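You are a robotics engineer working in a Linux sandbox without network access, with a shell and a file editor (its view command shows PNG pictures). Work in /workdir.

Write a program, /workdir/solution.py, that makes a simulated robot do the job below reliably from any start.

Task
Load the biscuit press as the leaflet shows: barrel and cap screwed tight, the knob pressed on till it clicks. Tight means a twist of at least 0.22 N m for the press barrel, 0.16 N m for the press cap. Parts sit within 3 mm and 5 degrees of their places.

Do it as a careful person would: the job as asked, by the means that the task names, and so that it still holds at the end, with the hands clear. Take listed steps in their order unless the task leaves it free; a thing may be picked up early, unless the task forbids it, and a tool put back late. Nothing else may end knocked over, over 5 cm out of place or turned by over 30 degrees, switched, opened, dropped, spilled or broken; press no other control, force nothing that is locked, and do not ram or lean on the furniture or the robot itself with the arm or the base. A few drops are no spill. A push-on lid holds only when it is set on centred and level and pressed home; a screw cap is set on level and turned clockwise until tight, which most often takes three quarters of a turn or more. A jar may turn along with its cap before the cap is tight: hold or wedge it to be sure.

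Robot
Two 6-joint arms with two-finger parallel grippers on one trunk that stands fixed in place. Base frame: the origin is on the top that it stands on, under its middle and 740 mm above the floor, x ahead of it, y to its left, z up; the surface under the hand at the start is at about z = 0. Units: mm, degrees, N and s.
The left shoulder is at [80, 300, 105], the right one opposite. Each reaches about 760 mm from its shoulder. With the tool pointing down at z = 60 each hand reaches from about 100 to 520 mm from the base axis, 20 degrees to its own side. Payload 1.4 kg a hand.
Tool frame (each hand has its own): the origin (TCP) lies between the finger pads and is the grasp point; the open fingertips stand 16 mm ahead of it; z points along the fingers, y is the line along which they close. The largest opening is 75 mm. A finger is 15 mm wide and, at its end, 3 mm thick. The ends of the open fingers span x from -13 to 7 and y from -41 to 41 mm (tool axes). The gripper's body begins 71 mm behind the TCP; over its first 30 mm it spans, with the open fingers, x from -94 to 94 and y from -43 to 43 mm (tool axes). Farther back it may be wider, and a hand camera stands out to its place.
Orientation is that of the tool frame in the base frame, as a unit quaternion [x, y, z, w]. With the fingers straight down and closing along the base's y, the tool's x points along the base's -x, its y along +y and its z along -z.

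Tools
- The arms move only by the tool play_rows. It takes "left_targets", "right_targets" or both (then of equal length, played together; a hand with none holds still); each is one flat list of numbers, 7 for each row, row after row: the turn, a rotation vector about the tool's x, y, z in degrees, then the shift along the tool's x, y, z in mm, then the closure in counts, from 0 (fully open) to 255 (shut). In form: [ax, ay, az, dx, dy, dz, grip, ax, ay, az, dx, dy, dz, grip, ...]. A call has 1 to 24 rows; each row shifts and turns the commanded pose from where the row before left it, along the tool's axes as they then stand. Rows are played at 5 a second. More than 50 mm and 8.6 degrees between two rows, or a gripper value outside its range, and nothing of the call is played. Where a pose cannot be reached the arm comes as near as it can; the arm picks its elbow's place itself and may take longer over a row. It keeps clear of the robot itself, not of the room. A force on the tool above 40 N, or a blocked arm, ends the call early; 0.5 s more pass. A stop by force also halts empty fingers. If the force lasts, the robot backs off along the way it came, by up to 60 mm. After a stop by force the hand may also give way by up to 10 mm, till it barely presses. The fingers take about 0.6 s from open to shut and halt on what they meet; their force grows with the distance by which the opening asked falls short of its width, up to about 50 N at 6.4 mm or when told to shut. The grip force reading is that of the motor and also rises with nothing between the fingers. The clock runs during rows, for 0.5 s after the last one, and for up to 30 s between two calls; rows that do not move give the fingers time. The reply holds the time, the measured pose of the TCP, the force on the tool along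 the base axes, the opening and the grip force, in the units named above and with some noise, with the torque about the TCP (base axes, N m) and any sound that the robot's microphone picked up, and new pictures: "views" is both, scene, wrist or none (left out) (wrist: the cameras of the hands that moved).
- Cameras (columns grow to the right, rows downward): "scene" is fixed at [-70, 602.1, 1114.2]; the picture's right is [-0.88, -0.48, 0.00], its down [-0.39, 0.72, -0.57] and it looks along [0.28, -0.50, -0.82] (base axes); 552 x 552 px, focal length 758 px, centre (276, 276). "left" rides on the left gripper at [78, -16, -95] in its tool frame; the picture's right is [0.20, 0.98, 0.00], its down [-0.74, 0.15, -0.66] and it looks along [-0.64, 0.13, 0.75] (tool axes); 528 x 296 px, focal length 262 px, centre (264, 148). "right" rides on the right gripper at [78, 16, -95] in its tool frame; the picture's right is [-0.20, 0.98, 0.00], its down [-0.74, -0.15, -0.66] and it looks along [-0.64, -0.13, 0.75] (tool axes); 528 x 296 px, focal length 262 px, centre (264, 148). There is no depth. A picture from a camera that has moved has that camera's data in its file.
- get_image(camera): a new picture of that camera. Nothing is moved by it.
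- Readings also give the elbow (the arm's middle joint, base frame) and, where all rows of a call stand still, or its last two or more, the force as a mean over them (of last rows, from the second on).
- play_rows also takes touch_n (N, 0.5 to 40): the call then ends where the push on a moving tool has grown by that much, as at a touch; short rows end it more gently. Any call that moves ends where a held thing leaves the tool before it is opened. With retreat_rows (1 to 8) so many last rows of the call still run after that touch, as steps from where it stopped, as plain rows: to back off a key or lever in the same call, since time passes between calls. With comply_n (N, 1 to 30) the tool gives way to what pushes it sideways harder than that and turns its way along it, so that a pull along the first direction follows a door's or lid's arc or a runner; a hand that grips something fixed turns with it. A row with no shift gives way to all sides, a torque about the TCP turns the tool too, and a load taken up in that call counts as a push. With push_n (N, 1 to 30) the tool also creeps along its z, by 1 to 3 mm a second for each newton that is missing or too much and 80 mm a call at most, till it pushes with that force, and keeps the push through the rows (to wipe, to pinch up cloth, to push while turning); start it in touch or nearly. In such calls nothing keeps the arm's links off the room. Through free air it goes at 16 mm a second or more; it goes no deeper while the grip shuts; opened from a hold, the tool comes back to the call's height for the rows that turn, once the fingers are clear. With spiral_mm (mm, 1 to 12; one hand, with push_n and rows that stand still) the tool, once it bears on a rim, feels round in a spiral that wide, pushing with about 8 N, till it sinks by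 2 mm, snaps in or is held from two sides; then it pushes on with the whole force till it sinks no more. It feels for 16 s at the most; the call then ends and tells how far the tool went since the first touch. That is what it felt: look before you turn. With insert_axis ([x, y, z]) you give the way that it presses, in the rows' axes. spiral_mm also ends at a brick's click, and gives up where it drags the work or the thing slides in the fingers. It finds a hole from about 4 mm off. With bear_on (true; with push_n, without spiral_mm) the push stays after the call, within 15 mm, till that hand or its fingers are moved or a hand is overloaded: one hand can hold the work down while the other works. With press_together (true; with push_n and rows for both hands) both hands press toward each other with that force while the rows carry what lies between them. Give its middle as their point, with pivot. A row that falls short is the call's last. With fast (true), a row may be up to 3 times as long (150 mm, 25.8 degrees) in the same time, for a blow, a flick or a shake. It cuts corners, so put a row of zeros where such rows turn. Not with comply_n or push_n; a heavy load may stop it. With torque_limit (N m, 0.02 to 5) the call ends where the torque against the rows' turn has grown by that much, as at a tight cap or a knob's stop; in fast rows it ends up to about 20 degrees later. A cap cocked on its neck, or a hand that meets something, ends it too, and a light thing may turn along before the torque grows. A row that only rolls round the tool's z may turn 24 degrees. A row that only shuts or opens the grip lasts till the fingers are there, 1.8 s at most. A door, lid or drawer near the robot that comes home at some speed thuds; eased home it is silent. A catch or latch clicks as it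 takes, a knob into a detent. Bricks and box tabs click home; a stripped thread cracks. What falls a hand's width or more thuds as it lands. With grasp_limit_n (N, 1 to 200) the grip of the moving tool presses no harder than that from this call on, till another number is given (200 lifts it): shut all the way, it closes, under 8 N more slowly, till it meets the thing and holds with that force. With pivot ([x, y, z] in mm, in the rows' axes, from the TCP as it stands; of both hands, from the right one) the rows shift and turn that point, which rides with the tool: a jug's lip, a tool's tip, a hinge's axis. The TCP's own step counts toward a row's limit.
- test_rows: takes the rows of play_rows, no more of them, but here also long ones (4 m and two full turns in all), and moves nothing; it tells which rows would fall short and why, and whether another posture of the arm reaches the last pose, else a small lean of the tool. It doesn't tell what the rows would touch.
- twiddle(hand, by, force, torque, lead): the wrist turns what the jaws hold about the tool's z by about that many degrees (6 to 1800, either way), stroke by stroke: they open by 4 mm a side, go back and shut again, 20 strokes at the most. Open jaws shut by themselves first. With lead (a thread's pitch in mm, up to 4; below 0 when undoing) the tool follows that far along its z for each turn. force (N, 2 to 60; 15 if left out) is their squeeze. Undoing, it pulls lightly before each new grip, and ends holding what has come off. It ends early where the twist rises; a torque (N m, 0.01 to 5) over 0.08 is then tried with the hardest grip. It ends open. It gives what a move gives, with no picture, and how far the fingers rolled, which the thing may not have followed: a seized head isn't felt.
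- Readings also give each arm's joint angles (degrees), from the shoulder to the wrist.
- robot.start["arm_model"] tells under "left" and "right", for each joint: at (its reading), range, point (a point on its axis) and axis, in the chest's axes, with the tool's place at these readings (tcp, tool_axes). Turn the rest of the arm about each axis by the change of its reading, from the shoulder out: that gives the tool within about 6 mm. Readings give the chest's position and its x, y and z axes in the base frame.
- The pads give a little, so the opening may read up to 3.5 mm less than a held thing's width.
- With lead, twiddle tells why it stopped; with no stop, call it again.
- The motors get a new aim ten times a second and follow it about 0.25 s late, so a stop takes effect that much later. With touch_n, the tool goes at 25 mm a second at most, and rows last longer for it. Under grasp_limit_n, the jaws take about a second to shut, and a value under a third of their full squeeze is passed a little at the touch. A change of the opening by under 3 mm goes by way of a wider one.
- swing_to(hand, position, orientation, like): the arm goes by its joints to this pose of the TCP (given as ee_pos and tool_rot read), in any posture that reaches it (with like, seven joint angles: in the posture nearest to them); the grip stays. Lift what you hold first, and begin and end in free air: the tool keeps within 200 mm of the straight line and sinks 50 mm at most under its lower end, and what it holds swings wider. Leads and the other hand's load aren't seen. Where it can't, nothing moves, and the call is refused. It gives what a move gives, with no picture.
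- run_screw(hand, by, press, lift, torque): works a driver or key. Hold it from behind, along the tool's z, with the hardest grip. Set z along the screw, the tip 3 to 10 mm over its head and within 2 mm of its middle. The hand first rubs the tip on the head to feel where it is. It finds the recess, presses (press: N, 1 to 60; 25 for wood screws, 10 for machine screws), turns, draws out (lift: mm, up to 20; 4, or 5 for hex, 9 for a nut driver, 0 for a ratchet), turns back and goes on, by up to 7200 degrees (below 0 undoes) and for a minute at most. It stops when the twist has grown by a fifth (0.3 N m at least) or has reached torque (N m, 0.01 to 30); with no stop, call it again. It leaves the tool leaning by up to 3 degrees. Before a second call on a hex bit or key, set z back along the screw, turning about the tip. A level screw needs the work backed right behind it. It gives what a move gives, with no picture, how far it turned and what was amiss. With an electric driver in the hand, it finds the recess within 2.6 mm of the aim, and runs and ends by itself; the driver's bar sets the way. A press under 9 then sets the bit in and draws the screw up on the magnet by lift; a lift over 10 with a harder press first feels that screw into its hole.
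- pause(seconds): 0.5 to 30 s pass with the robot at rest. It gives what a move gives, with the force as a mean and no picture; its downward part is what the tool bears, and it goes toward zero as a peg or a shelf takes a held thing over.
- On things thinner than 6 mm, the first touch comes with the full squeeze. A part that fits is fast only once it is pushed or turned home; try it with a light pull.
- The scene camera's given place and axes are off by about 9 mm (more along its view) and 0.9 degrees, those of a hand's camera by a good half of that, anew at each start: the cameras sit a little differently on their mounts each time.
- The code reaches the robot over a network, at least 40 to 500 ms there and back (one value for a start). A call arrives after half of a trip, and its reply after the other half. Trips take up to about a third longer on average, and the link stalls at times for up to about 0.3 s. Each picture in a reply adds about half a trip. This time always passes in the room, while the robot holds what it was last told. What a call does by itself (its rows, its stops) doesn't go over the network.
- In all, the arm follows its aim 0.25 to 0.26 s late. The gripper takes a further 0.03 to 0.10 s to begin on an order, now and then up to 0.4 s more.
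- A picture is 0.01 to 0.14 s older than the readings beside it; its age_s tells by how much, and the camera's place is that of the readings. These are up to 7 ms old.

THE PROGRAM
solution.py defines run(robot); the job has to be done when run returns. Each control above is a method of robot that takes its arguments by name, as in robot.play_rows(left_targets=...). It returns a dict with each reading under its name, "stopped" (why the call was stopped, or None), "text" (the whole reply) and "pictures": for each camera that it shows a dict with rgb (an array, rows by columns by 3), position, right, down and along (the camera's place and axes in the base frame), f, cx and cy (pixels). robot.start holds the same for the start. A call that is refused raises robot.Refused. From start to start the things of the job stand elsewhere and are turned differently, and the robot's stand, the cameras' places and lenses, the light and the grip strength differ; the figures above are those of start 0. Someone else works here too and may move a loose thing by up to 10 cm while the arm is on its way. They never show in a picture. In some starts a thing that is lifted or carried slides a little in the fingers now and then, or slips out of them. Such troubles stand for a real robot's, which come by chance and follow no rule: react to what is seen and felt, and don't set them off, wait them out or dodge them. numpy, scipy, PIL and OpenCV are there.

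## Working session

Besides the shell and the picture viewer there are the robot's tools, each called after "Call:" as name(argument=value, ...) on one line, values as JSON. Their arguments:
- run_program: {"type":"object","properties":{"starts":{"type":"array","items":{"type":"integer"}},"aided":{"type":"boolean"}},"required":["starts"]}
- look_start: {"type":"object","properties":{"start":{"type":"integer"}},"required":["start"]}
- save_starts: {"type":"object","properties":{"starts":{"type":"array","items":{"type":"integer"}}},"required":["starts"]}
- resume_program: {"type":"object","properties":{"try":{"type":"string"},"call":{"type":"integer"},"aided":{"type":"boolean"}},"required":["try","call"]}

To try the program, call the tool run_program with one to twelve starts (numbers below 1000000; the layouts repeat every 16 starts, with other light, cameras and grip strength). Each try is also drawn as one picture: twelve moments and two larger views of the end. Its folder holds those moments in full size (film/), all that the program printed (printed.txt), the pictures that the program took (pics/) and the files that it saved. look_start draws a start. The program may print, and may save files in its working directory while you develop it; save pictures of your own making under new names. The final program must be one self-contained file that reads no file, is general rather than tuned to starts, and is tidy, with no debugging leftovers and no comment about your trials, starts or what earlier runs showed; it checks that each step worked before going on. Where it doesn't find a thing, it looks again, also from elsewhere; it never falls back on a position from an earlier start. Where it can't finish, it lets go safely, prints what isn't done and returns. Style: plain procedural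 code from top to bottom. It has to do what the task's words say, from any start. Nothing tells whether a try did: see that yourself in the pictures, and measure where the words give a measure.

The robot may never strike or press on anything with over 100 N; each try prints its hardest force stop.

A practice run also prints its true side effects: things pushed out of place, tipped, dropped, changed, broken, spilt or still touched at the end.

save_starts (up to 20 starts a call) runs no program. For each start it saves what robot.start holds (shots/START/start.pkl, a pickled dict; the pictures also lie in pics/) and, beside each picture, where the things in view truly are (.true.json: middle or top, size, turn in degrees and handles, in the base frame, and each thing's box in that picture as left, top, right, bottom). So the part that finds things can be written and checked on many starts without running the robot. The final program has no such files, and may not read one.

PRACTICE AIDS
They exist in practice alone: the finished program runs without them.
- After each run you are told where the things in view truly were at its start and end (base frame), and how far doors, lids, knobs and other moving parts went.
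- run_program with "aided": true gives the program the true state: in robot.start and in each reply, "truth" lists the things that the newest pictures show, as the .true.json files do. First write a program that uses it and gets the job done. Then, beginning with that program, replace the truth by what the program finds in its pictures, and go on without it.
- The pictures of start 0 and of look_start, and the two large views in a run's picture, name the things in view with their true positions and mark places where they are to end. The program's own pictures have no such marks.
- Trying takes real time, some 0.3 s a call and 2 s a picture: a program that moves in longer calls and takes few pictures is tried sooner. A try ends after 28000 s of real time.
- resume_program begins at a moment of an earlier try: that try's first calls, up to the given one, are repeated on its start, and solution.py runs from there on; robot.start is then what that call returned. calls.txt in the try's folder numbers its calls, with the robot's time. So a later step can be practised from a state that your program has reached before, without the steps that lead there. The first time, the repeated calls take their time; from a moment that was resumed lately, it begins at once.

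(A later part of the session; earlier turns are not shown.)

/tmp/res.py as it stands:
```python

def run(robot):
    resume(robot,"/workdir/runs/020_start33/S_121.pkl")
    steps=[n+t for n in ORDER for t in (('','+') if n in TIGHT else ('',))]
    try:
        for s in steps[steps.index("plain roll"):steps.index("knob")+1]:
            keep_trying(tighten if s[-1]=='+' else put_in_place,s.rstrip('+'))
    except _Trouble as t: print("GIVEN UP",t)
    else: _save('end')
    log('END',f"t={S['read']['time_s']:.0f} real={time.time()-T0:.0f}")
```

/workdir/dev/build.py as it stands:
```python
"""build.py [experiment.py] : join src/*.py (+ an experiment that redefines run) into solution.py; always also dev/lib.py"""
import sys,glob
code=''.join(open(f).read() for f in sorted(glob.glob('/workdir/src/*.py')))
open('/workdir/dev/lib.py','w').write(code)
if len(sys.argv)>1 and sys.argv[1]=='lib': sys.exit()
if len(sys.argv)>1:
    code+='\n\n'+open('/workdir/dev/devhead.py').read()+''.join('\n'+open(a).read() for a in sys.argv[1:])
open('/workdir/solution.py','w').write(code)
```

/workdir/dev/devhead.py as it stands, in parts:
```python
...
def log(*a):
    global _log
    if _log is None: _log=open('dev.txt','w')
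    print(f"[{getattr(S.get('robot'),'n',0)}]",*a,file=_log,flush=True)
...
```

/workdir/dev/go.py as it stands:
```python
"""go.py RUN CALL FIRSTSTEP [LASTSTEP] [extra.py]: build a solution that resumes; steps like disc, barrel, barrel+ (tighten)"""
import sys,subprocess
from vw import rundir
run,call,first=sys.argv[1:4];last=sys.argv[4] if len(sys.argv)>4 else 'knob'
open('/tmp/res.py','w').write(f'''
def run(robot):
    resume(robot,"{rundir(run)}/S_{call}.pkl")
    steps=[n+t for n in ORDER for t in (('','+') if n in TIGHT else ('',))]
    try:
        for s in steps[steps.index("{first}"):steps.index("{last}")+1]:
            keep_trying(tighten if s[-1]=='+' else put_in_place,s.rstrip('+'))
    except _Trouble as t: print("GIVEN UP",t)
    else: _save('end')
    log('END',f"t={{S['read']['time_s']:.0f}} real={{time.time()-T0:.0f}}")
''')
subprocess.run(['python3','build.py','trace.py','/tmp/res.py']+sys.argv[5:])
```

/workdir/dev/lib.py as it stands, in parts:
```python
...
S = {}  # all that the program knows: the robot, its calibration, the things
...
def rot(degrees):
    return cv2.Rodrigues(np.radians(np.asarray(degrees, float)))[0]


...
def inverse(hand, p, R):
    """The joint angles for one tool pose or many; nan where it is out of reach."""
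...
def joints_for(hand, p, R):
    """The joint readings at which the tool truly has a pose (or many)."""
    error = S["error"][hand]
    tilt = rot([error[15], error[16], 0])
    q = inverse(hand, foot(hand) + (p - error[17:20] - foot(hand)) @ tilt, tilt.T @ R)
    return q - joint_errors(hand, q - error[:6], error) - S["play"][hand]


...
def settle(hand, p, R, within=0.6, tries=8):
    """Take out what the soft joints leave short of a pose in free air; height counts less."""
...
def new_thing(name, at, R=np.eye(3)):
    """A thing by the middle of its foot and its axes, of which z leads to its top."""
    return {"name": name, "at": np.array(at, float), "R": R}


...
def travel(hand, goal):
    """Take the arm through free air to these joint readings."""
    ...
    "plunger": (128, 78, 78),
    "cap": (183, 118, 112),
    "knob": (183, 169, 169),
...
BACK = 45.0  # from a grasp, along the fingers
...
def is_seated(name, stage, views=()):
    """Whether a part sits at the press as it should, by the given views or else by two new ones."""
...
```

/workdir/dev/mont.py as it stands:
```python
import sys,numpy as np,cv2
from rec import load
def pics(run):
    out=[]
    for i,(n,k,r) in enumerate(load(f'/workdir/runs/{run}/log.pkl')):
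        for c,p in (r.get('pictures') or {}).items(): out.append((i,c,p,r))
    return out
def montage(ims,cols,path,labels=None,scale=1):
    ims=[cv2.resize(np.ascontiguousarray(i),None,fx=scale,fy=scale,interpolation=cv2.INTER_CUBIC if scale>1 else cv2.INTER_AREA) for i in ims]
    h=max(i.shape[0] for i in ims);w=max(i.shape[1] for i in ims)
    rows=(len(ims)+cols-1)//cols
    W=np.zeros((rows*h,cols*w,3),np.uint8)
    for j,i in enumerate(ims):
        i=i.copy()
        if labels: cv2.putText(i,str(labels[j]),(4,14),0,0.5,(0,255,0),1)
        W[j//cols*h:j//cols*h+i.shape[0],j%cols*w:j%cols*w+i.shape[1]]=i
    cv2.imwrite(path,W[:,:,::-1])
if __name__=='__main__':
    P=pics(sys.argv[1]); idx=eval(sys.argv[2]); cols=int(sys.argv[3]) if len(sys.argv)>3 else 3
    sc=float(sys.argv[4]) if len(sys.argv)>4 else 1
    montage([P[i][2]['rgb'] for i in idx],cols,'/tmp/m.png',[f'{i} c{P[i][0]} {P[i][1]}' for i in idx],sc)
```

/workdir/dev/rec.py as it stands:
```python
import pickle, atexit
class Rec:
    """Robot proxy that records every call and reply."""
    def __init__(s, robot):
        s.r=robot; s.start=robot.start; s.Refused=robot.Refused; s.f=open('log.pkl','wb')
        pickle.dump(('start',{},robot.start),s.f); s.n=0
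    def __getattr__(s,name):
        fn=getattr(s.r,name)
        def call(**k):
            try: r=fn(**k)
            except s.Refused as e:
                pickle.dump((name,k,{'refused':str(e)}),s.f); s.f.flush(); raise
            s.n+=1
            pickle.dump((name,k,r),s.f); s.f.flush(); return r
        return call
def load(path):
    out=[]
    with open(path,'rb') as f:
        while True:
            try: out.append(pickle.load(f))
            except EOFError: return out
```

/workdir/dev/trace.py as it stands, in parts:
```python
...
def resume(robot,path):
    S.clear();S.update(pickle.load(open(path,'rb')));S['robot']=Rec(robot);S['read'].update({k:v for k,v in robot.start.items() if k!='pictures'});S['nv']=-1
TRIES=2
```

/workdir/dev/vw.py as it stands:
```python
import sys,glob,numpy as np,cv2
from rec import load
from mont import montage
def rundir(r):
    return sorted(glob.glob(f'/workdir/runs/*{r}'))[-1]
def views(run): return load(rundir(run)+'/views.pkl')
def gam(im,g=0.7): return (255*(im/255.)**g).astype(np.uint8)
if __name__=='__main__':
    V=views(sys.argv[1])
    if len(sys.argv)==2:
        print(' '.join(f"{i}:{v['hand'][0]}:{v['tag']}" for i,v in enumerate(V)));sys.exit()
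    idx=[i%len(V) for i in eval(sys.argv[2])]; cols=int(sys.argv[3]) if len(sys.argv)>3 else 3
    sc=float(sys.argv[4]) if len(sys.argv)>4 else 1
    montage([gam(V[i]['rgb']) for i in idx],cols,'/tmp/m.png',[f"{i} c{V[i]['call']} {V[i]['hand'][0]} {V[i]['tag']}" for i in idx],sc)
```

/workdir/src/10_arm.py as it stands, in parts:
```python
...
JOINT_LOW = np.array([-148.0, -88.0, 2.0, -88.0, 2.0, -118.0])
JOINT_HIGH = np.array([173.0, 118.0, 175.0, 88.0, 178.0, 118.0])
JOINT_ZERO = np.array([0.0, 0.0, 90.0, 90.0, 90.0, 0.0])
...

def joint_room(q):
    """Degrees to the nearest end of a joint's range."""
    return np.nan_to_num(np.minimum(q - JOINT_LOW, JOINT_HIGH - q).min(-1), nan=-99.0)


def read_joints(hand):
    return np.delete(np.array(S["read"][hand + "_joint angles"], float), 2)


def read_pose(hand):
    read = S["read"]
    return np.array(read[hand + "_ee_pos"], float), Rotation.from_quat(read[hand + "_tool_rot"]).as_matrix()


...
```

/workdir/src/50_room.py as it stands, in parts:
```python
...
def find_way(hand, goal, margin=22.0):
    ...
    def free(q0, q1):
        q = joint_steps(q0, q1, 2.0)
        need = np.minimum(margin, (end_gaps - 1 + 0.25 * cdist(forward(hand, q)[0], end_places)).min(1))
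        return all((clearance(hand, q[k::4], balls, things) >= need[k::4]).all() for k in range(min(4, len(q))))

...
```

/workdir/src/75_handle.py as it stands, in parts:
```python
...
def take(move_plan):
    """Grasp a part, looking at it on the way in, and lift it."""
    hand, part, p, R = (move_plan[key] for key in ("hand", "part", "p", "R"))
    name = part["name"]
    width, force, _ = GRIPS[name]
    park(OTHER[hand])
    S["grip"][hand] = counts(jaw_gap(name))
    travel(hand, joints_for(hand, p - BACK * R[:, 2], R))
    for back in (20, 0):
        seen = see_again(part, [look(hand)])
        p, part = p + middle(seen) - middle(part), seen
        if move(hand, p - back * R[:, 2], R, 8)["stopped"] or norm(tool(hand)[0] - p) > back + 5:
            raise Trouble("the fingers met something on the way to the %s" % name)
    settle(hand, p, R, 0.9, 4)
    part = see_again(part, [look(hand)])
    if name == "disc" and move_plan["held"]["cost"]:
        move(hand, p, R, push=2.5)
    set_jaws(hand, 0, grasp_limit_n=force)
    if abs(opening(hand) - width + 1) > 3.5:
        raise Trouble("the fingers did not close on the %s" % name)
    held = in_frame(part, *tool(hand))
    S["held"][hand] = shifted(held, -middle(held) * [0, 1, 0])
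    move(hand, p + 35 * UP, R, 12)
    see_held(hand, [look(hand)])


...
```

Call:
resume_program(try="020_start33", call=121, aided=true)

```text
start 33: the program ran to its end; ended at 217 s after 6 calls; force stops 0; side effects: none; picture: runs/021_start33/film.png
truly, at the start (base frame, mm): press foot ring middle [221.0, -108.0, 15.0], turned 98.0 degrees; star disc middle [231.0, 102.0, 31.0], turned -91.0 degrees; plain dough roll middle [224.0, 4.0, 15.0], turned -71.0 degrees; cocoa dough roll middle [288.0, 207.0, 15.0], turned -81.0 degrees; press plunger middle [366.0, -337.0, 53.0], turned -108.0 degrees; press barrel middle [316.0, -129.0, 55.0], turned -5.0 degrees; press cap middle [373.0, -27.0, 12.0], turned 8.0 degrees; plunger knob middle [396.0, -130.0, 13.0], turned 65.0 degrees; press parts board middle [305.0, -240.0, 9.0], turned -90.0 degrees; apple juice pipette middle [330.0, 430.0, 37.0], turned -90.0 degrees; grape juice pipette middle [286.0, 429.0, 37.0], turned -90.0 degrees; pipette rack middle [265.0, 430.0, 15.0], turned -90.0 degrees; grape juice pipette middle [242.0, 431.0, 37.0], turned -90.0 degrees; dough board middle [299.0, 101.0, 15.0], turned -91.0 degrees; apple juice pipette middle [198.0, 429.0, 37.0], turned -90.0 degrees; biscuit press leaflet middle [563.0, -44.0, 133.0], turned -90.0 degrees
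truly, at the end (base frame, mm): press foot ring middle [157.0, -73.0, 15.0], turned 91.0 degrees; star disc middle [158.0, -73.0, 17.0], turned -97.0 degrees; plain dough roll middle [224.0, 4.0, 15.0], turned -71.0 degrees; cocoa dough roll middle [288.0, 207.0, 15.0], turned -81.0 degrees; press plunger middle [366.0, -337.0, 53.0], turned -108.0 degrees; press barrel middle [157.0, -73.0, 79.0], turned 26.0 degrees; press cap middle [373.0, -27.0, 12.0], turned 8.0 degrees; plunger knob middle [396.0, -130.0, 13.0], turned 65.0 degrees; dough board middle [299.0, 101.0, 15.0], turned -91.0 degrees; apple juice pipette middle [198.0, 429.0, 37.0], turned -90.0 degrees; grape juice pipette middle [242.0, 431.0, 37.0], turned -90.0 degrees; grape juice pipette middle [286.0, 429.0, 37.0], turned -90.0 degrees; pipette rack middle [265.0, 430.0, 15.0], turned -90.0 degrees; apple juice pipette middle [330.0, 430.0, 37.0], turned -90.0 degrees; press parts board middle [305.0, -240.0, 9.0], turned -90.0 degrees; biscuit press leaflet middle [563.0, -44.0, 133.0], turned -90.0 degrees
Trying again, for the right arm was held up on its way
Trying again, for the right arm was held up on its way
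GIVEN UP the plain roll could not be fitted
```

```bash
cd /workdir/dev; sed -n '1,2p;177,180p' ../runs/020_start33/calls.txt | cut -c1-150; python3 - <<'EOF'
s=open('trace.py').read()
s=s.replace("S['robot']=Rec(robot);","S['robot']=Rec(robot);S['robot'].n=int(path.split('_')[-1][:-4]);")
open('trace.py','w').write(s)
EOF
cp ../runs/020_start33/S_121.pkl ../runs/020_start33/S_178.pkl; python3 go.py 020_start33 178 "plain roll"
```

```text
1 1.8 s play_rows
2 3.1 s play_rows
177 320.8 s play_rows
178 320.9 s get_image
179 324.9 s play_rows
180 329.3 s play_rows
```

Call:
resume_program(try="020_start33", call=178, aided=true)

```text
start 33: the program ran to its end; ended at 472 s after 101 calls; force stops 0; side effects: none; picture: runs/022_start33/film.png
truly, at the start (base frame, mm): press foot ring middle [221.0, -108.0, 15.0], turned 98.0 degrees; star disc middle [231.0, 102.0, 31.0], turned -91.0 degrees; plain dough roll middle [224.0, 4.0, 15.0], turned -71.0 degrees; cocoa dough roll middle [288.0, 207.0, 15.0], turned -81.0 degrees; press plunger middle [366.0, -337.0, 53.0], turned -108.0 degrees; press barrel middle [316.0, -129.0, 55.0], turned -5.0 degrees; press cap middle [373.0, -27.0, 12.0], turned 8.0 degrees; plunger knob middle [396.0, -130.0, 13.0], turned 65.0 degrees; press parts board middle [305.0, -240.0, 9.0], turned -90.0 degrees; apple juice pipette middle [330.0, 430.0, 37.0], turned -90.0 degrees; grape juice pipette middle [286.0, 429.0, 37.0], turned -90.0 degrees; pipette rack middle [265.0, 430.0, 15.0], turned -90.0 degrees; grape juice pipette middle [242.0, 431.0, 37.0], turned -90.0 degrees; dough board middle [299.0, 101.0, 15.0], turned -91.0 degrees; apple juice pipette middle [198.0, 429.0, 37.0], turned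 -90.0 degrees; biscuit press leaflet middle [563.0, -44.0, 133.0], turned -90.0 degrees
truly, at the end (base frame, mm): cocoa dough roll middle [154.0, -76.0, 63.0], turned -110.0 degrees; press plunger middle [366.0, -337.0, 53.0], turned -108.0 degrees; press barrel middle [153.0, -77.0, 73.0], turned -2.0 degrees; press cap middle [373.0, -27.0, 12.0], turned 8.0 degrees; plunger knob middle [396.0, -130.0, 13.0], turned 65.0 degrees; press parts board middle [305.0, -240.0, 9.0], turned -90.0 degrees; grape juice pipette middle [242.0, 431.0, 37.0], turned -90.0 degrees; grape juice pipette middle [286.0, 429.0, 37.0], turned -90.0 degrees; apple juice pipette middle [198.0, 429.0, 37.0], turned -90.0 degrees; apple juice pipette middle [330.0, 430.0, 37.0], turned -90.0 degrees; pipette rack middle [265.0, 430.0, 15.0], turned -90.0 degrees; four cup tin middle [265.0, 575.0, 14.0], turned -90.0 degrees; biscuit press leaflet middle [563.0, -44.0, 133.0], turned -90.0 degrees; dough board middle [299.0, 101.0, 15.0], turned -91.0 degrees; cake feeding leaflet middle [514.0, 625.0, 133.0], turned -90.0 degrees
Trying again, for the fingers met something on the way to the plunger
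Trying again, for the fingers met something on the way to the plunger
GIVEN UP the plunger could not be fitted
```

```bash
cd /workdir; cat runs/022_start33/dev.txt | cut -c1-200
```

```text
[178] ===== put plain roll t=321 real=83
[184]   best_fits ['0l', '1l'] plain roll [221.2   4.6   0.2] tilt 0.0@96 fit 0.60 | next [(90, 0.26), (90, np.float64(0.24))]
[184]   move left cost 1.5 lean 20 world 20 to press
[187]    again ['2l'] plain roll fit 0.44 d [-0.2  0.4  0.3]
[189]    again ['3l'] plain roll fit 0.31 d [-0.2  0.3  0.2]
[194]    again ['4l'] plain roll fit 0.21 d [-0.1  0.1 -0.1]
[197]    in hand ['5l'] held [ 7.3  0.1 28.9] lean 20.4 y0.3 fit 0.38
[202]    in hand ['7l', '8r'] held [ 6.9  0.3 29.2] lean 20.9 y0.0 fit 0.43
[202]    again ['7l', '8r'] ring fit 0.42 d [ 0.   0.  -0.2]
[208]    in hand ['9l', '10r'] held [ 6.7  0.2 29.3] lean 20.8 y0.0 fit 0.46
[208]    again ['9l', '10r'] ring fit 0.43 d [ 0.1 -0.  -0. ]
[212]    lined up F [ 0.4 -1.1 -0.3] Tz 0.0 w 41.2 foot [  0.1  -0.1 133. ] goal [  0.    0.  119.3]
[213]    lowered 119 F [ 0.9 -1.3 -0.2] Tz 0.0 w 41.2 foot [  0.4   1.5 117.3]
[214]    lowered 119 F [ 0.3 -0.3 -0.3] Tz -0.01 w 41.2 foot [  0.3   1.5 117.2]
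[216]    robot: heard: thud
[219]    again ['11l', '12r'] ring fit 0.44 d [ 0.1  0.2 -0. ]
[219]    seated ['11l', '12r'] plain roll 0.15 plain roll [152.5 -77.2  18.2] tilt 0.6@-66 fit 0.29 ring [152.8 -77.7  -0.3]
[219] ===== put cocoa roll t=374 real=124
[225]   best_fits ['13l', '14l'] cocoa roll [280.8 208.6  -0. ] tilt 0.0@162 fit 0.49 | next [(90, 0.19), (90, np.float64(0.18))]
[225]   move left cost 1.5 lean 20 world 20 to press
[228]    again ['15l'] cocoa roll fit 0.42 d [-0.2  0.   0.1]
[230]    again ['16l'] cocoa roll fit 0.38 d [-0.   0.1 -0. ]
[234]    again ['17l'] cocoa roll fit 0.37 d [ 0. -0. -0.]
[237]    in hand ['18l'] held [ 6.8  0.2 29.9] lean 20.3 y0.1 fit 0.41
[242]    in hand ['20l', '21r'] held [ 7.   0.2 29. ] lean 20.2 y-0.0 fit 0.45
[242]    again ['20l', '21r'] ring fit 0.43 d [-0.   0.   0.1]
[250]    in hand ['22l', '23r'] held [ 7.3  0.3 28.9] lean 20.2 y-0.1 fit 0.47
[250]    again ['22l', '23r'] ring fit 0.43 d [-0.   0.   0.1]
[251]    lined up F [-0.3  0.1 -0.5] Tz 0.05 w 40.6 foot [  0.1  -0.  131.3] goal [  0.    0.  119.1]
[252]    lowered 119 F [ 0.5 -1.2  0.8] Tz -0.01 w 40.6 foot [  0.6  -0.1 116.2]
[253]    lowered 119 F [-0.9 -0.5  0.7] Tz 0.03 w 40.6 foot [  0.2  -0.2 116.5]
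[258]    again ['24l', '25r'] ring fit 0.45 d [ 0.2  0.1 -0. ]
[258]    seated ['24l', '25r'] cocoa roll 0.17 cocoa roll [153.1 -77.3  47.9] tilt 0.7@8 fit 0.23 ring [152.9 -77.6  -0.1]
[258] ===== put plunger t=428 real=163
[264]   best_fits ['26r', '27r'] plunger [ 371.  -333.     0.1] tilt 0.0@123 fit 0.43 | next [(99, np.float64(0.05)), (99, np.float64(0.04))]
[264]   move right cost 2.0 lean 30 world 30 to press
[266]    again ['28r'] plunger fit 0.29 d [ 0.7 -0.4 -0. ]
[268]    again ['29r'] plunger fit 0.29 d [-0.2  0.2 -0.1]
[269] TROUBLE the fingers met something on the way to the plunger < take put_in_place keep_trying fit 0.29
[270] ===== put plunger t=455 real=178
[274]   best_fits ['30r', '31r'] plunger [ 371.1 -333.     0.1] tilt 0.0@121 fit 0.44 | next [(99, np.float64(0.05)), (99, np.float64(0.04))]
[274]   move right cost 2.0 lean 30 world 30 to press
[276]    again ['32r'] plunger fit 0.28 d [ 0.5 -0.4 -0. ]
[278]    again ['33r'] plunger fit 0.29 d [-0.2  0.1 -0. ]
[279] TROUBLE the fingers met something on the way to the plunger < take put_in_place keep_trying fit 0.29
[279] TROUBLE the plunger could not be fitted < keep_trying fit 0.29
[279] END t=472 real=188
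```

```bash
cd /workdir/dev; cat > lg.py <<'EOF'
"""lg.py RUN a b hand: readings of calls"""
import sys,numpy as np
from vw import *
L=load(rundir(sys.argv[1])+'/log.pkl');off=int(open(rundir(sys.argv[1])+'/dev.txt').read(10).split(']')[0][1:]);off=0 if off==30 else off
h={'l':'left','r':'right'}[sys.argv[4]]
for i in range(int(sys.argv[2]),int(sys.argv[3])+1):
    n,k,r=L[i-off]
    if n=='get_image': print(i,'img',k['camera']);continue
    t=np.array(k.get(h+'_targets',[])).reshape(-1,7)
    print(i,len(t),t[:,:6].sum(0).round(1) if len(t) else '',t[-1,6].round() if len(t) else '',{a:b for a,b in k.items() if 'targets' not in a},r[h+'_ee_pos'],'F',r[h+'_wrist_force'],'w',r[h+'_width'],'q',np.delete(r[h+'_joint angles'],2).round().astype(int),r['stopped'] or '')
EOF
python3 lg.py 022_start33 264 270 r;python3 vw.py 022_start33 "[28,29]" 2 1
```

```text
264 img right
265 15 [-20.8 -15.4 -44.2  34.9 -48.5 -42.1] 139.0 {} [349.6, -327.5, 121.3] F [1.7, 0.5, -0.4] w 33.7 q [ -5 -14 120  44  93   6] 
266 img right
267 4 [-0.1 -0.  -0.1 -1.  -0.7 25.3] 139.0 {} [361.5, -329.2, 100.7] F [-0.1, 0.8, 0.4] w 33.7 q [ -5 -11 122  38  93   6] 
268 img right
269 3 [ 0.  -0.   0.  -0.3 -0.6 20.3] 139.0 {} [372.8, -331.7, 83.0] F [-0.5, 0.0, 0.2] w 33.7 q [ -5  -8 124  34  92   5] 
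270 5 [ -0.2  -1.7   0.6  -5.7   7.2 -44.7] 139.0 {} [355.2, -323.4, 120.8] F [-0.3, 0.1, -1.0] w 33.7 q [ -4 -14 121  42  93   7] 
```

View /tmp/m.png

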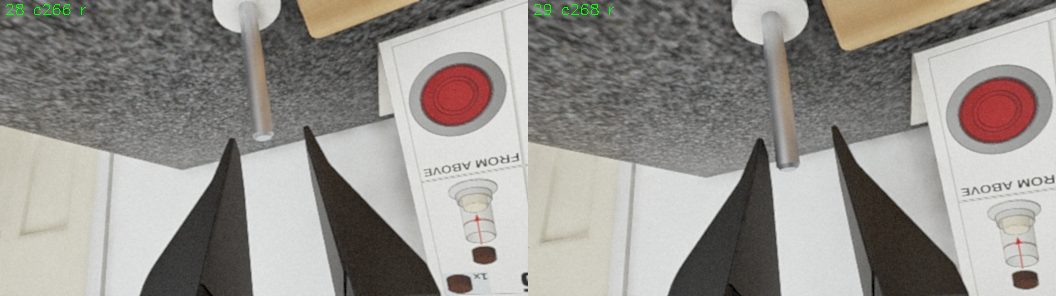

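```bash
cd /workdir/dev; python3 - <<'EOF'
p='/workdir/src/75_handle.py';s=open(p).read()
s=s.replace('''    travel(hand, joints_for(hand, p - BACK * R[:, 2], R))
    for back in (20, 0):''','''    travel(hand, joints_for(hand, p - BACK * R[:, 2], R))
    settle(hand, p - BACK * R[:, 2], R, 2.0, 3)
    for back in (20, 0):''')
s=s.replace('> back + 5:','> back + 7:')
open(p,'w').write(s)
EOF
python3 go.py 022_start33 258 "plunger"
```

```text
(no output)
```

Call:
resume_program(try="022_start33", call=258, aided=true)

```text
start 33: the program ran to its end; ended at 749 s after 183 calls; force stops 0; side effects: none; picture: runs/023_start33/film.png
truly, at the start (base frame, mm): press foot ring middle [221.0, -108.0, 15.0], turned 98.0 degrees; star disc middle [231.0, 102.0, 31.0], turned -91.0 degrees; plain dough roll middle [224.0, 4.0, 15.0], turned -71.0 degrees; cocoa dough roll middle [288.0, 207.0, 15.0], turned -81.0 degrees; press plunger middle [366.0, -337.0, 53.0], turned -108.0 degrees; press barrel middle [316.0, -129.0, 55.0], turned -5.0 degrees; press cap middle [373.0, -27.0, 12.0], turned 8.0 degrees; plunger knob middle [396.0, -130.0, 13.0], turned 65.0 degrees; press parts board middle [305.0, -240.0, 9.0], turned -90.0 degrees; apple juice pipette middle [330.0, 430.0, 37.0], turned -90.0 degrees; grape juice pipette middle [286.0, 429.0, 37.0], turned -90.0 degrees; pipette rack middle [265.0, 430.0, 15.0], turned -90.0 degrees; grape juice pipette middle [242.0, 431.0, 37.0], turned -90.0 degrees; dough board middle [299.0, 101.0, 15.0], turned -91.0 degrees; apple juice pipette middle [198.0, 429.0, 37.0], turned -90.0 degrees; biscuit press leaflet middle [563.0, -44.0, 133.0], turned -90.0 degrees
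truly, at the end (base frame, mm): press foot ring middle [153.0, -77.0, 15.0], turned 72.0 degrees; plain dough roll middle [154.0, -75.0, 33.0], turned -77.0 degrees; cocoa dough roll middle [155.0, -75.0, 63.0], turned -109.0 degrees; press plunger middle [154.0, -77.0, 130.0], turned -45.0 degrees; press barrel middle [153.0, -77.0, 73.0], turned -2.0 degrees; press cap middle [153.0, -77.0, 134.0], turned 28.0 degrees; plunger knob middle [396.0, -130.0, 13.0], turned 65.0 degrees; grape juice pipette middle [242.0, 431.0, 37.0], turned -90.0 degrees; grape juice pipette middle [286.0, 429.0, 37.0], turned -90.0 degrees; apple juice pipette middle [198.0, 429.0, 37.0], turned -90.0 degrees; apple juice pipette middle [330.0, 430.0, 37.0], turned -90.0 degrees; pipette rack middle [265.0, 430.0, 15.0], turned -90.0 degrees; press parts board middle [305.0, -240.0, 9.0], turned -90.0 degrees; four cup tin middle [265.0, 575.0, 14.0], turned -90.0 degrees; dough board middle [299.0, 101.0, 15.0], turned -91.0 degrees; cake feeding leaflet middle [514.0, 625.0, 133.0], turned -90.0 degrees
Trying again, for the cap does not sit right
Trying again, for the cap is nowhere to be seen
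GIVEN UP the cap could not be fitted
```

```bash
cd /workdir; cat runs/023_start33/dev.txt | cut -c1-200 | head -60
```

```text
[258] ===== put plunger t=428 real=62
[264]   best_fits ['0r', '1r'] plunger [ 371.  -333.1    0.1] tilt 0.1@102 fit 0.43 | next [(99, np.float64(0.05)), (99, np.float64(0.04))]
[264]   move right cost 2.0 lean 30 world 30 to press
[267]    again ['2r'] plunger fit 0.32 d [ 0.4 -0.1  0.1]
[269]    again ['3r'] plunger fit 0.30 d [-0.3  0.1 -0. ]
[273]    again ['4r'] plunger fit 0.37 d [-0.4  0.1 -0. ]
[276]    in hand ['5r'] held [38.4  0.7 71.5] lean 28.5 y-0.1 fit 0.39
[281]    in hand ['7l', '8r'] held [38.6 -0.3 72. ] lean 30.1 y0.1 fit 0.44
[281]    again ['7l', '8r'] ring fit 0.50 d [-0.4 -0.6 -0.1]
[288]    in hand ['9l', '10r'] held [38.9 -0.5 72. ] lean 29.8 y0.0 fit 0.43
[288]    again ['9l', '10r'] ring fit 0.50 d [-0.  -0.2 -0.1]
[293]    lined up F [ 1.   0.6 -0.8] Tz 0.03 w 10.9 foot [ -0.3   0.4 132.5] goal [ 0.   0.  78.2]
[294]    lowered 119 F [-0.1  0.6  0. ] Tz 0.02 w 10.9 foot [  0.3   0.2 119.5]
[295]    lowered 78 F [-0.2  0.6  1. ] Tz 0.0 w 10.9 foot [ 0.7  1.  79. ]
[300]    again ['11l', '12r'] ring fit 0.49 d [0.  0.1 0. ]
[300]    seated ['11l', '12r'] plunger 0.07 plunger [153.4 -78.2  78. ] tilt 0.3@31 fit 0.32 ring [152.4 -78.3  -0.2]
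[300] ===== put cap t=485 real=108
[305]   best_fits ['13r', '14r'] cap [371.  -22.9  -0.4] tilt 0.1@-50 fit 0.71 | next [(180, np.float64(0.38)), (24, np.float64(0.29))]
[305]   move right cost 4.1 lean 30 world 30 to press
[310]    again ['15r'] cap fit 0.53 d [ 0.3  0.2 -0.3]
[312]    again ['16r'] cap fit 0.50 d [ 0.9  0.4 -0.4]
[315]    again ['17r'] cap fit 0.46 d [ 0.4  0.1 -0.1]
[318]    in hand ['18r'] held [ 7.   0.1 19.8] lean 30.8 y0.0 fit 0.43
[323]    in hand ['20l', '21r'] held [ 7.  -0.1 19.2] lean 30.3 y-0.1 fit 0.34
[323]    again ['20l', '21r'] ring fit 0.51 d [ 0.  -0.1  0. ]
[329]    lined up F [-0.6 -0.3 -0.5] Tz -0.03 w 58.4 foot [  1.2   1.1 186.5] goal [  1.3   0.6 183.3]
[330]    lowered 157 F [-0.6  0.8  0.2] Tz -0.02 w 58.4 foot [  1.9   1.5 157.8]
[331]    lowered 138 F [-0.8  0.9 -0.5] Tz -0.02 w 58.4 foot [  2.6   1.3 139.1]
[333]    in hand ['22l', '23r'] held [ 7.6 -0.3 18.7] lean 31.2 y-0.2 fit 0.31
[333]    again ['22l', '23r'] ring fit 0.50 d [ 0.  -0.1  0. ]
[339]    in hand ['24l', '25r'] held [ 7.7 -0.3 18.9] lean 31.6 y-0.1 fit 0.33
[339]    again ['24l', '25r'] ring fit 0.52 d [0.  0.  0.1]
[341]    lined up F [ 0.  -0.3  1.2] Tz 0.02 w 58.4 foot [  0.3  -0.2 133.1] goal [  0.    0.  118.1]
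[342]    lowered 118 F [2.  0.8 2.3] Tz 0.05 w 58.4 foot [  0.3   2.2 121. ]
[347]    again ['26l', '27r'] ring fit 0.46 d [-0.1  0.3  0.3]
[347]    seated ['26l', '27r'] cap 1.04 cap [152.5 -77.7 120.6] tilt 1.4@-9 fit 0.44 ring [152.4 -78.1   0.2]
[353]    again ['28r', '29r'] ring fit 0.47 d [-0.  -0.5  0.6]
[353]    seated ['28r', '29r'] cap 1.08 cap [152.4 -78.2 120.7] tilt 0.6@56 fit 0.52 ring [152.4 -78.5   0.8]
[353] TROUBLE the cap does not sit right < put_in_place keep_trying fit 0.52
[353] ===== put cap t=562 real=172
[358]   best_fits ['30r', '31r'] cap [156.2 -75.3  13.7] tilt 15.0@-146 fit 0.08 | next [(25, np.float64(0.07)), (26, np.float64(0.07))]
[358]   best_fits ['30r', '31r'] cap [ 408.  -140.2   13.1] tilt 31.8@1 fit 0.23 | next [(29, np.float64(0.23)), (21, np.float64(0.21))]
[363]   best_fits ['32r', '33r'] cap [ 406.1 -124.5   -0.2] tilt 0.0@77 fit 0.15 | next [(27, np.float64(0.12)), (180, np.float64(0.11))]
[368]   best_fits ['34r', '35r'] cap [ 279.  -107.8   13.2] tilt 25.5@29 fit 0.01 | next [(90, np.float64(0.01)), (90, np.float64(0.01))]
[405]   best_fits ['30r', '31r', '32r', '33r'] cap [59.4 78.1 29.3] tilt 90.0@148 fit 0.03 | next [(27, np.float64(0.03)), (0, np.float64(0.03))]
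[441]   best_fits ['30r', '31r', '32r', '33r'] cap [ 125.1 -104.7   29.4] tilt 90.0@-91 fit 0.06 | next [(90, np.float64(0.05)), (90, np.float64(0.04))]
[441] TROUBLE the cap is nowhere to be seen < locate put_in_place keep_trying fit 0.02
[441] TROUBLE the cap could not be fitted < keep_trying fit 0.02
[441] END t=749 real=294
```

```bash
cd /workdir/dev; sed -i 's/"cap": (183, 118, 112)/"cap": (183, 121.5, 116)/' ../src/65_plan.py; python3 - <<'EOF'
import pickle,numpy as np
import lib
s=pickle.load(open('../runs/023_start33/S_353.pkl','rb'))
s['things'].pop('cap');s['press']['cap']=lib.new_thing('cap',121.5*lib.UP)
pickle.dump(s,open('../runs/023_start33/S_353.pkl','wb'))
EOF
python3 go.py 023_start33 353 "cap+"; python3 vw.py 023_start33 "[20,21,24,25,26,27,28,29]" 2 1
```

```text
(no output)
```

Call:
resume_program(try="023_start33", call=353, aided=true)

```text
start 33: the program ran to its end; ended at 670 s after 59 calls; force stops 0; side effects: none; picture: runs/024_start33/film.png
truly, at the start (base frame, mm): press foot ring middle [221.0, -108.0, 15.0], turned 98.0 degrees; star disc middle [231.0, 102.0, 31.0], turned -91.0 degrees; plain dough roll middle [224.0, 4.0, 15.0], turned -71.0 degrees; cocoa dough roll middle [288.0, 207.0, 15.0], turned -81.0 degrees; press plunger middle [366.0, -337.0, 53.0], turned -108.0 degrees; press barrel middle [316.0, -129.0, 55.0], turned -5.0 degrees; press cap middle [373.0, -27.0, 12.0], turned 8.0 degrees; plunger knob middle [396.0, -130.0, 13.0], turned 65.0 degrees; press parts board middle [305.0, -240.0, 9.0], turned -90.0 degrees; apple juice pipette middle [330.0, 430.0, 37.0], turned -90.0 degrees; grape juice pipette middle [286.0, 429.0, 37.0], turned -90.0 degrees; pipette rack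 middle [265.0, 430.0, 15.0], turned -90.0 degrees; grape juice pipette middle [242.0, 431.0, 37.0], turned -90.0 degrees; dough board middle [299.0, 101.0, 15.0], turned -91.0 degrees; apple juice pipette middle [198.0, 429.0, 37.0], turned -90.0 degrees; biscuit press leaflet middle [563.0, -44.0, 133.0], turned -90.0 degrees
truly, at the end (base frame, mm): cocoa dough roll middle [154.0, -78.0, 63.0], turned -117.0 degrees; press plunger middle [152.0, -77.0, 130.0], turned -53.0 degrees; press barrel middle [152.0, -77.0, 73.0], turned -10.0 degrees; press cap middle [152.0, -77.0, 128.0], turned 20.0 degrees; plunger knob middle [396.0, -130.0, 13.0], turned 65.0 degrees; grape juice pipette middle [242.0, 431.0, 37.0], turned -90.0 degrees; grape juice pipette middle [286.0, 429.0, 37.0], turned -90.0 degrees; apple juice pipette middle [198.0, 429.0, 37.0], turned -90.0 degrees; apple juice pipette middle [330.0, 430.0, 37.0], turned -90.0 degrees; pipette rack middle [265.0, 430.0, 15.0], turned -90.0 degrees; four cup tin middle [265.0, 575.0, 14.0], turned -90.0 degrees; dough board middle [299.0, 101.0, 15.0], turned -91.0 degrees; cake feeding leaflet middle [514.0, 625.0, 133.0], turned -90.0 degrees
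Trying again, for the right arm was held up on its way
Trying again, for the right arm was held up on its way
GIVEN UP the cap could not be fitted
```

View /tmp/m.png

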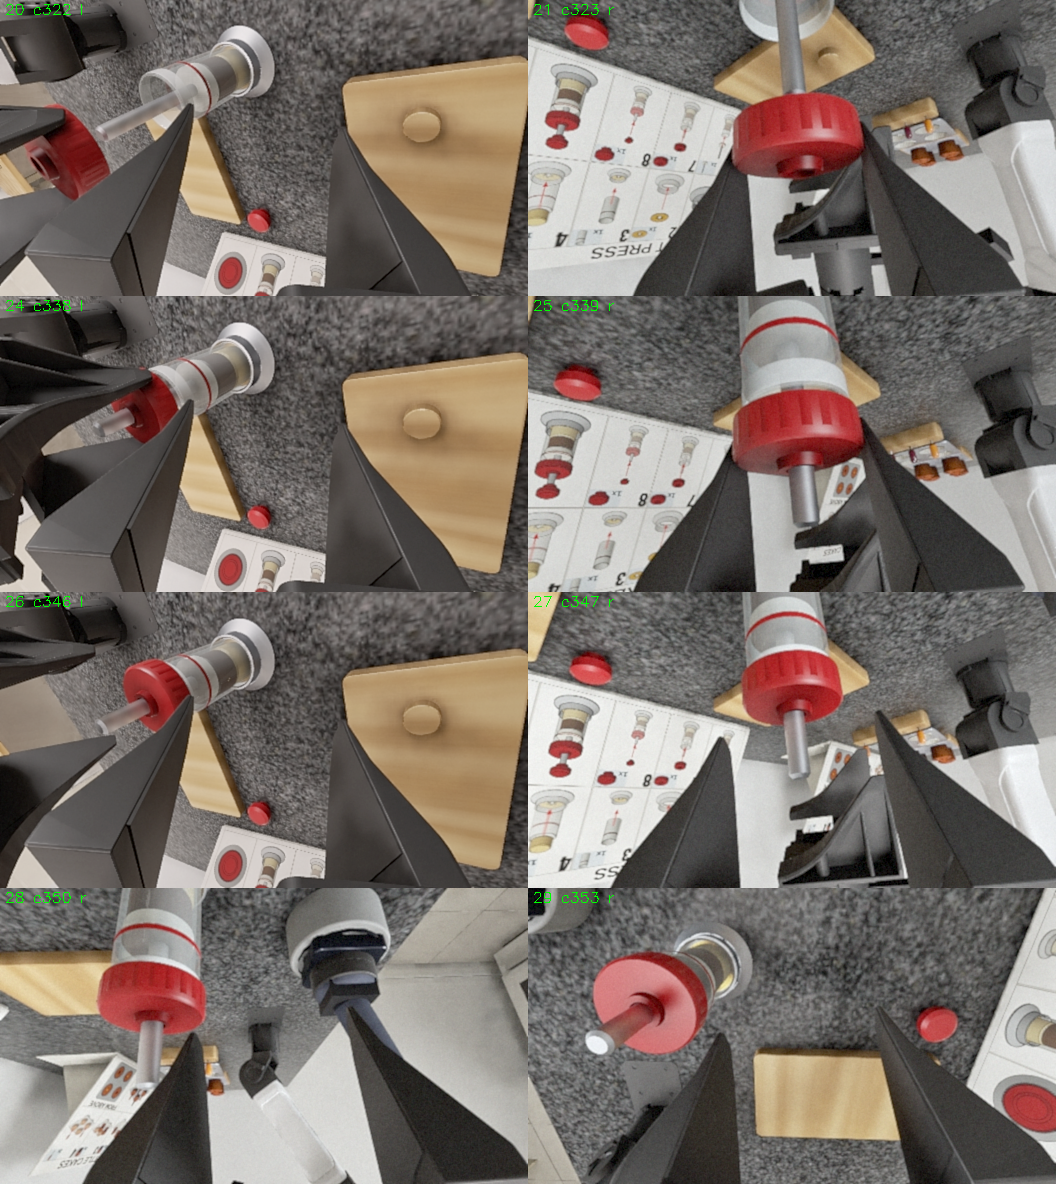

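```bash
cd /workdir/dev; cat ../runs/024_start33/dev.txt | cut -c1-260 | head -40
```

```text
[353] ===== tighten cap t=562 real=90
[356]    again ['0r'] ring fit 0.47 d [ 0.3  0.2 -0.1]
[366]    swing right lean 10 push 9.0 turned 152 of 152 stop False z 140.6 F [ 0.5 -1.   5.3] Tz 0.06 w 58.7
[373]    swing right lean 10 push 9.0 turned 152 of 152 stop False z 140.1 F [ 0.3 -2.   5.3] Tz 0.05 w 58.7
[383]    swing right lean 10 push 9.0 turned 151 of 152 stop False z 137.2 F [ 0.6 -1.3  6.1] Tz 0.07 w 58.1
[392]    swing right lean 10 push 9.0 turned 151 of 152 stop False z 136.9 F [-1.6  0.   2.9] Tz 0.04 w 58.4
[401]    robot: stopped in row 16 (right hand): the torque grew by the amount asked; the commanded pose is now the measured one
[401]    swing right lean 10 push 23.0 turned 110 of 152 stop True z 135.6 F [-0.2  0.1 -0.7] Tz 0.02 w 58.7
[403]    robot: stopped in row 3 (right hand): the torque grew by the amount asked; the commanded pose is now the measured one
[403]    swing right lean 10 push 23.0 turned 7 of 42 stop True z 135.4 F [ 0.6 -0.7  1. ] Tz 0.05 w 58.7
[405]    swing right lean 10 push 23.0 turned 9 of 12 stop False z 134.5 F [ 0.7 -1.1 18.2] Tz 0.32 w 58.7
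[411]    robot: right hand out of reach, approached as far as the arm can: row 13 (row 13: the arm can't take that pose from this posture; short by 14.0 mm and 3.0 degrees)
[411] TROUBLE the right arm was held up on its way < travel go_to_look look_around is_seated tighten keep_trying fit 0.47
[411] ===== tighten cap t=669 real=201
[412]    robot: right hand out of reach, approached as far as the arm can: row 1 (row 1: the arm can't take that pose from this posture; short by 37.0 mm and 6.0 degrees)
[412] TROUBLE the right arm was held up on its way < travel tighten keep_trying fit 0.47
[412] TROUBLE the cap could not be fitted < keep_trying fit 0.47
[412] END t=670 real=201
```

```bash
cd /workdir/dev; python3 lg.py 024_start33 408 412 r; python3 - <<'EOF'
from offl import *
L=load('../runs/024_start33/log.pkl')
print(L[411-353][2]['text'][:600])
print(L[0][2].get('arm_model') or load('../runs/019_start33/log.pkl')[0][2]['arm_model']['right'])
S.update(pickle.load(open('../runs/024_start33/S_411.pkl','rb')))
r=L[410-353][2];p=np.array(r['right_ee_pos']);R=Rotation.from_quat(r['right_tool_rot']).as_matrix()
for row in np.array(L[411-353][1]['right_targets']).reshape(-1,7):
    p=p+R@row[3:6];R=R@rot(row[:3]);print(p,inverse('right',p,R))
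EOF
```

```text
408 1 [ 0.   0.  -0.   0.1 -0.   1. ] 0.0 {} [148.9, -88.0, 136.7] F [0.5, 0.8, 0.3] w 74.9 q [ 62  -6 107  74  93  40] 
409 7 [ -8.6  -0.3 -49.2  -1.8  -1.6   0.9] 0.0 {} [150.3, -89.3, 137.6] F [0.3, 0.4, 0.0] w 74.9 q [ 64  -7 107  72  85  -7] 
410 3 [  0.5 -10.   -0.7  -5.8   2.3 -35.1] 0.0 {} [149.6, -89.4, 170.6] F [-0.1, -0.4, -0.6] w 74.9 q [ 64 -14 106  72  84  -7] 
411 24 [-20.8 -15.7 -24.7  44.1  82.7 -49. ] 0.0 {} [84.7, -155.0, 400.8] F [1.2, 0.0, -0.1] w 74.9 q [ 85 -43  80  76  89 -21] 
412 19 [ 13.6  15.3  24.2 -34.  -40.4  26.4] 0.0 {} [85.6, -159.2, 401.6] F [0.2, 0.0, 0.6] w 74.9 q [ 87 -43  79  76  92 -19] 
time_s: 669.4
left_ee_pos: [253.6, 348.2, 271.7]
left_tool_rot: [-0.12, 0.932, 0.041, 0.339]
left_wrist_force: [0.0, -0.7, 0.4]
left_ft_torque: [-0.03, 0.02, -0.02]
left_width: 74.6
left_gripper_force: 0.0
left_joint angles: [-14.0, -32.1, 0.0, 97.8, 74.2, 90.1, 0.6]
left_elbow: [-57.0, 271.0, 329.0]
right_ee_pos: [84.7, -155.0, 400.8]
right_tool_rot: [0.669, -0.493, -0.302, -0.466]
right_wrist_force: [1.2, 0.0, -0.1]
right_ft_torque: [0.07, -0.02, 0.02]
right_width: 74.9
right_gripper_force: 0.1
right_joint angles: [85.3, -42.7, 0.0, 79.7, 75.6, 88.8, -21.2]
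right_elbow: [46.9, -458.9, 299.1]
{'left': {'at': [0.42, 25.74, 0.0, 76.54, 78.84, 89.63, 0.34], 'range': [[-148.0, 173.0], [-88.0, 118.0], [0.0, 0.0], [2.0, 175.0], [-88.0, 88.0], [2.0, 178.0], [-118.0, 118.0]], 'point': [[60.0, 300.0, -40.9], [80.0, 299.8, 0.0], [80.0, 299.8, 0.0], [194.7, 299.0, 237.8], [446.8, 297.1, 244.3], [484.8, 296.9, 169.6], [444.7, 296.9, 135.1]], 'axis': [[0.0, 0.0, -1.0], [0.0074, 1.0, 0.0], [0.0, 0.0, 0.0], [0.0074, 1.0, 0.0], [0.0074, 1.0, 0.0], [0.9998, -0.0074, -0.0197], [0.0197, 0.0063, 0.9998]], 'slides': [False, False, False, False, False, False, False], 'tcp': [398.1, 296.2, 4.9], 'tool_axes': [[-0.9998, 0.0014, 0.0197], [0.0013, 1.0, -0.0063], [-0.0197, -0.0063, -0.9998]]}, 'right': {'at': [0.37, 26.67, 0.0, 73.48, 82.06, 89.75, 0.32], 'range': [[-148.0, 173.0], [-88.0, 118.0], [0.0, 0.0], [2.0, 175.0], [-88.0, 88.0], [2.0, 178.0], [-118.0, 118.0]], 'point': [[60.0, -300.0, -40.9], [80.0, -299.8, 0.0], [80.0, -299.8, 0.0], [198.5, -299.1, 235.9], [450.2, -297.4, 251.8], [486.8, -297.2, 176.4], [446.0, -297.3, 142.6]], 'axis': [[0.0, 0.0, 1.0], [-0.0065, 1.0, 0.0], [0.0, 0.0, 0.0], [-0.0065, 1.0, 0.0], [-0.0065, 1.0, 0.0], [-0.9992, -0.0065, 0.0386], [-0.0387, 0.004, -0.9992]], 'slides': [False, False, False, False, False, False, False], 'tcp': [397.0, -296.8, 13.4], 'tool_axes': [[-0.9993, -0.001, 0.0387], [-0.0008, 1.0, 0.0041], [-0.0387, 0.004, -0.9992]]}}
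[146.7  -84.85 202.42] [ 65.02 -17.78 102.14  72.54  83.12 -10.11]
[143.89 -84.9  220.59] [ 65.4  -20.02 100.13  73.07  82.38 -11.63]
[141.08 -84.96 238.76] [ 65.71 -21.96  97.98  73.49  81.53 -13.19]
[137.11 -87.58 257.02] [ 66.12 -24.2   95.98  74.01  80.82 -14.7 ]
[133.13 -90.21 275.28] [ 66.46 -26.14  93.82  74.43  80.01 -16.24]
[128.05 -95.45 293.23] [ 66.94 -28.38  91.83  74.94  79.37 -17.73]
[ 122.96 -100.7   311.18] [ 67.36 -30.32  89.66  75.36  78.62 -19.23]
[ 116.86 -108.55  328.41] [ 67.99 -32.56  87.69  75.83  78.12 -20.66]
[ 110.76 -116.41  345.65] [ 68.63 -34.5   85.51  76.24  77.57 -22.07]
[ 103.74 -126.81  361.77] [ 69.76 -36.77  83.58  76.65  77.54 -23.3 ]
[  96.72 -137.22  377.89] [ 71.44 -38.73  81.43  76.95  77.95 -24.3 ]
[  88.92 -150.06  392.51] [ 77.18 -41.07  79.66  76.98  82.18 -23.73]
[  81.11 -162.91  407.14] [-164.68  -22.5    67.72  173.67  151.61  110.06]
[  81.11 -162.91  407.14] [-164.68  -22.5    67.72  173.67  151.61  110.06]
[  86.1  -148.11  384.28] [ 76.02 -41.76  81.88  76.58  79.5  -25.96]
[  89.96 -135.42  360.1 ] [ 72.23 -40.45  86.2   76.06  75.56 -27.65]
[  92.7  -124.99  334.84] [ 71.39 -39.19  90.62  75.29  74.34 -28.19]
[  94.34 -116.95  308.72] [ 71.24 -37.95  95.07  74.44  73.76 -28.45]
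[  94.91 -111.39  282.  ] [ 71.35 -36.72  99.53  73.57  73.43 -28.61]
[  94.46 -108.4   254.94] [ 71.6  -35.49 103.99  72.67  73.21 -28.72]
[  93.04 -108.05  227.81] [ 71.92 -34.26 108.45  71.77  73.07 -28.79]
[  90.72 -110.36  200.88] [ 72.29 -33.03 112.92  70.87  72.96 -28.85]
[  87.58 -115.34  174.42] [ 72.69 -31.81 117.38  69.96  72.88 -28.89]
[  87.58 -115.34  174.42] [ 72.69 -31.81 117.38  69.96  72.88 -28.89]
```

```bash
cd /workdir/dev; python3 - <<'EOF'
p='/workdir/src/10_arm.py';s=open(p).read()
a=s.index('def joint_room');b=s.index('def read_joints')
s=s[:a]+'''def joint_room(q):
    """Degrees to the nearest end of a joint's range, or till the wrist comes too near the first joint's axis."""
    upper, fore, wrist = np.moveaxis(np.cumsum(np.radians(q - JOINT_ZERO)[..., 1:4], -1), -1, 0)
    out = 20 + 264 * np.sin(upper) + 245 * np.cos(fore) + 60 * np.sin(fore) - 74 * np.sin(wrist)
    room = np.minimum(np.minimum(q - JOINT_LOW, JOINT_HIGH - q).min(-1), (out - 70) / 5)
    return np.nan_to_num(room, nan=-99.0)


'''+s[b:]
open(p,'w').write(s)
p='/workdir/src/50_room.py';s=open(p).read()
s=s.replace('''        need = np.minimum(margin''','''        if joint_room(q).min() < min(2.0, joint_room(ends).min() - 1):
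            return False
        need = np.minimum(margin''')
open(p,'w').write(s)
import pickle,lib
s=pickle.load(open('../runs/024_start33/S_411.pkl','rb'))
r=__import__('rec').load('../runs/024_start33/log.pkl')
s0=pickle.load(open('../runs/023_start33/S_353.pkl','rb'))
import numpy as np
from scipy.spatial.transform import Rotation
rr=r[410-353][2]
s['aim']['right']=(np.array(rr['right_ee_pos']),Rotation.from_quat(rr['right_tool_rot']).as_matrix())
pickle.dump(s,open('../runs/024_start33/S_410.pkl','wb'))
EOF
cat > /tmp/x.py <<'EOF'
_pp=put_in_place
def put_in_place(name):
    if 'once' not in S:
        S['once']=1;S['aim']['right']=read_pose('right');log(is_seated('cap',2))
    _pp(name)
EOF
python3 go.py 024_start33 410 knob knob /tmp/x.py
```

```text
(no output)
```

Call:
resume_program(try="024_start33", call=410, aided=true)

```text
start 33: the program ran to its end; ended at 946 s after 126 calls; force stops 0; side effects: press knob is still touched; picture: runs/025_start33/film.png
truly, at the start (base frame, mm): press foot ring middle [221.0, -108.0, 15.0], turned 98.0 degrees; star disc middle [231.0, 102.0, 31.0], turned -91.0 degrees; plain dough roll middle [224.0, 4.0, 15.0], turned -71.0 degrees; cocoa dough roll middle [288.0, 207.0, 15.0], turned -81.0 degrees; press plunger middle [366.0, -337.0, 53.0], turned -108.0 degrees; press barrel middle [316.0, -129.0, 55.0], turned -5.0 degrees; press cap middle [373.0, -27.0, 12.0], turned 8.0 degrees; plunger knob middle [396.0, -130.0, 13.0], turned 65.0 degrees; press parts board middle [305.0, -240.0, 9.0], turned -90.0 degrees; apple juice pipette middle [330.0, 430.0, 37.0], turned -90.0 degrees; grape juice pipette middle [286.0, 429.0, 37.0], turned -90.0 degrees; pipette rack middle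 [265.0, 430.0, 15.0], turned -90.0 degrees; grape juice pipette middle [242.0, 431.0, 37.0], turned -90.0 degrees; dough board middle [299.0, 101.0, 15.0], turned -91.0 degrees; apple juice pipette middle [198.0, 429.0, 37.0], turned -90.0 degrees; biscuit press leaflet middle [563.0, -44.0, 133.0], turned -90.0 degrees
truly, at the end (base frame, mm): press foot ring middle [273.0, 334.0, 38.0], turned -175.0 degrees; plain dough roll middle [269.0, 335.0, 55.0], turned 35.0 degrees; cocoa dough roll middle [265.0, 337.0, 85.0], turned -2.0 degrees; press plunger middle [257.0, 339.0, 191.0], turned 38.0 degrees; press barrel middle [266.0, 336.0, 95.0], turned 110.0 degrees; press cap middle [260.0, 338.0, 150.0], turned 140.0 degrees; plunger knob middle [251.0, 341.0, 242.0], turned 128.0 degrees; grape juice pipette middle [242.0, 431.0, 37.0], turned -90.0 degrees; grape juice pipette middle [286.0, 429.0, 37.0], turned -90.0 degrees; apple juice pipette middle [198.0, 429.0, 37.0], turned -90.0 degrees; apple juice pipette middle [330.0, 430.0, 37.0], turned -90.0 degrees; pipette rack middle [265.0, 430.0, 15.0], turned -90.0 degrees; press parts board middle [305.0, -240.0, 9.0], turned -90.0 degrees; dough board middle [310.0, 143.0, 15.0], turned -93.0 degrees; four cup tin middle [265.0, 575.0, 14.0], turned -90.0 degrees; cake feeding leaflet middle [514.0, 625.0, 133.0], turned -90.0 degrees
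Trying again, for the knob does not click
Trying again, for the ring is nowhere to be seen
GIVEN UP the knob could not be fitted
```

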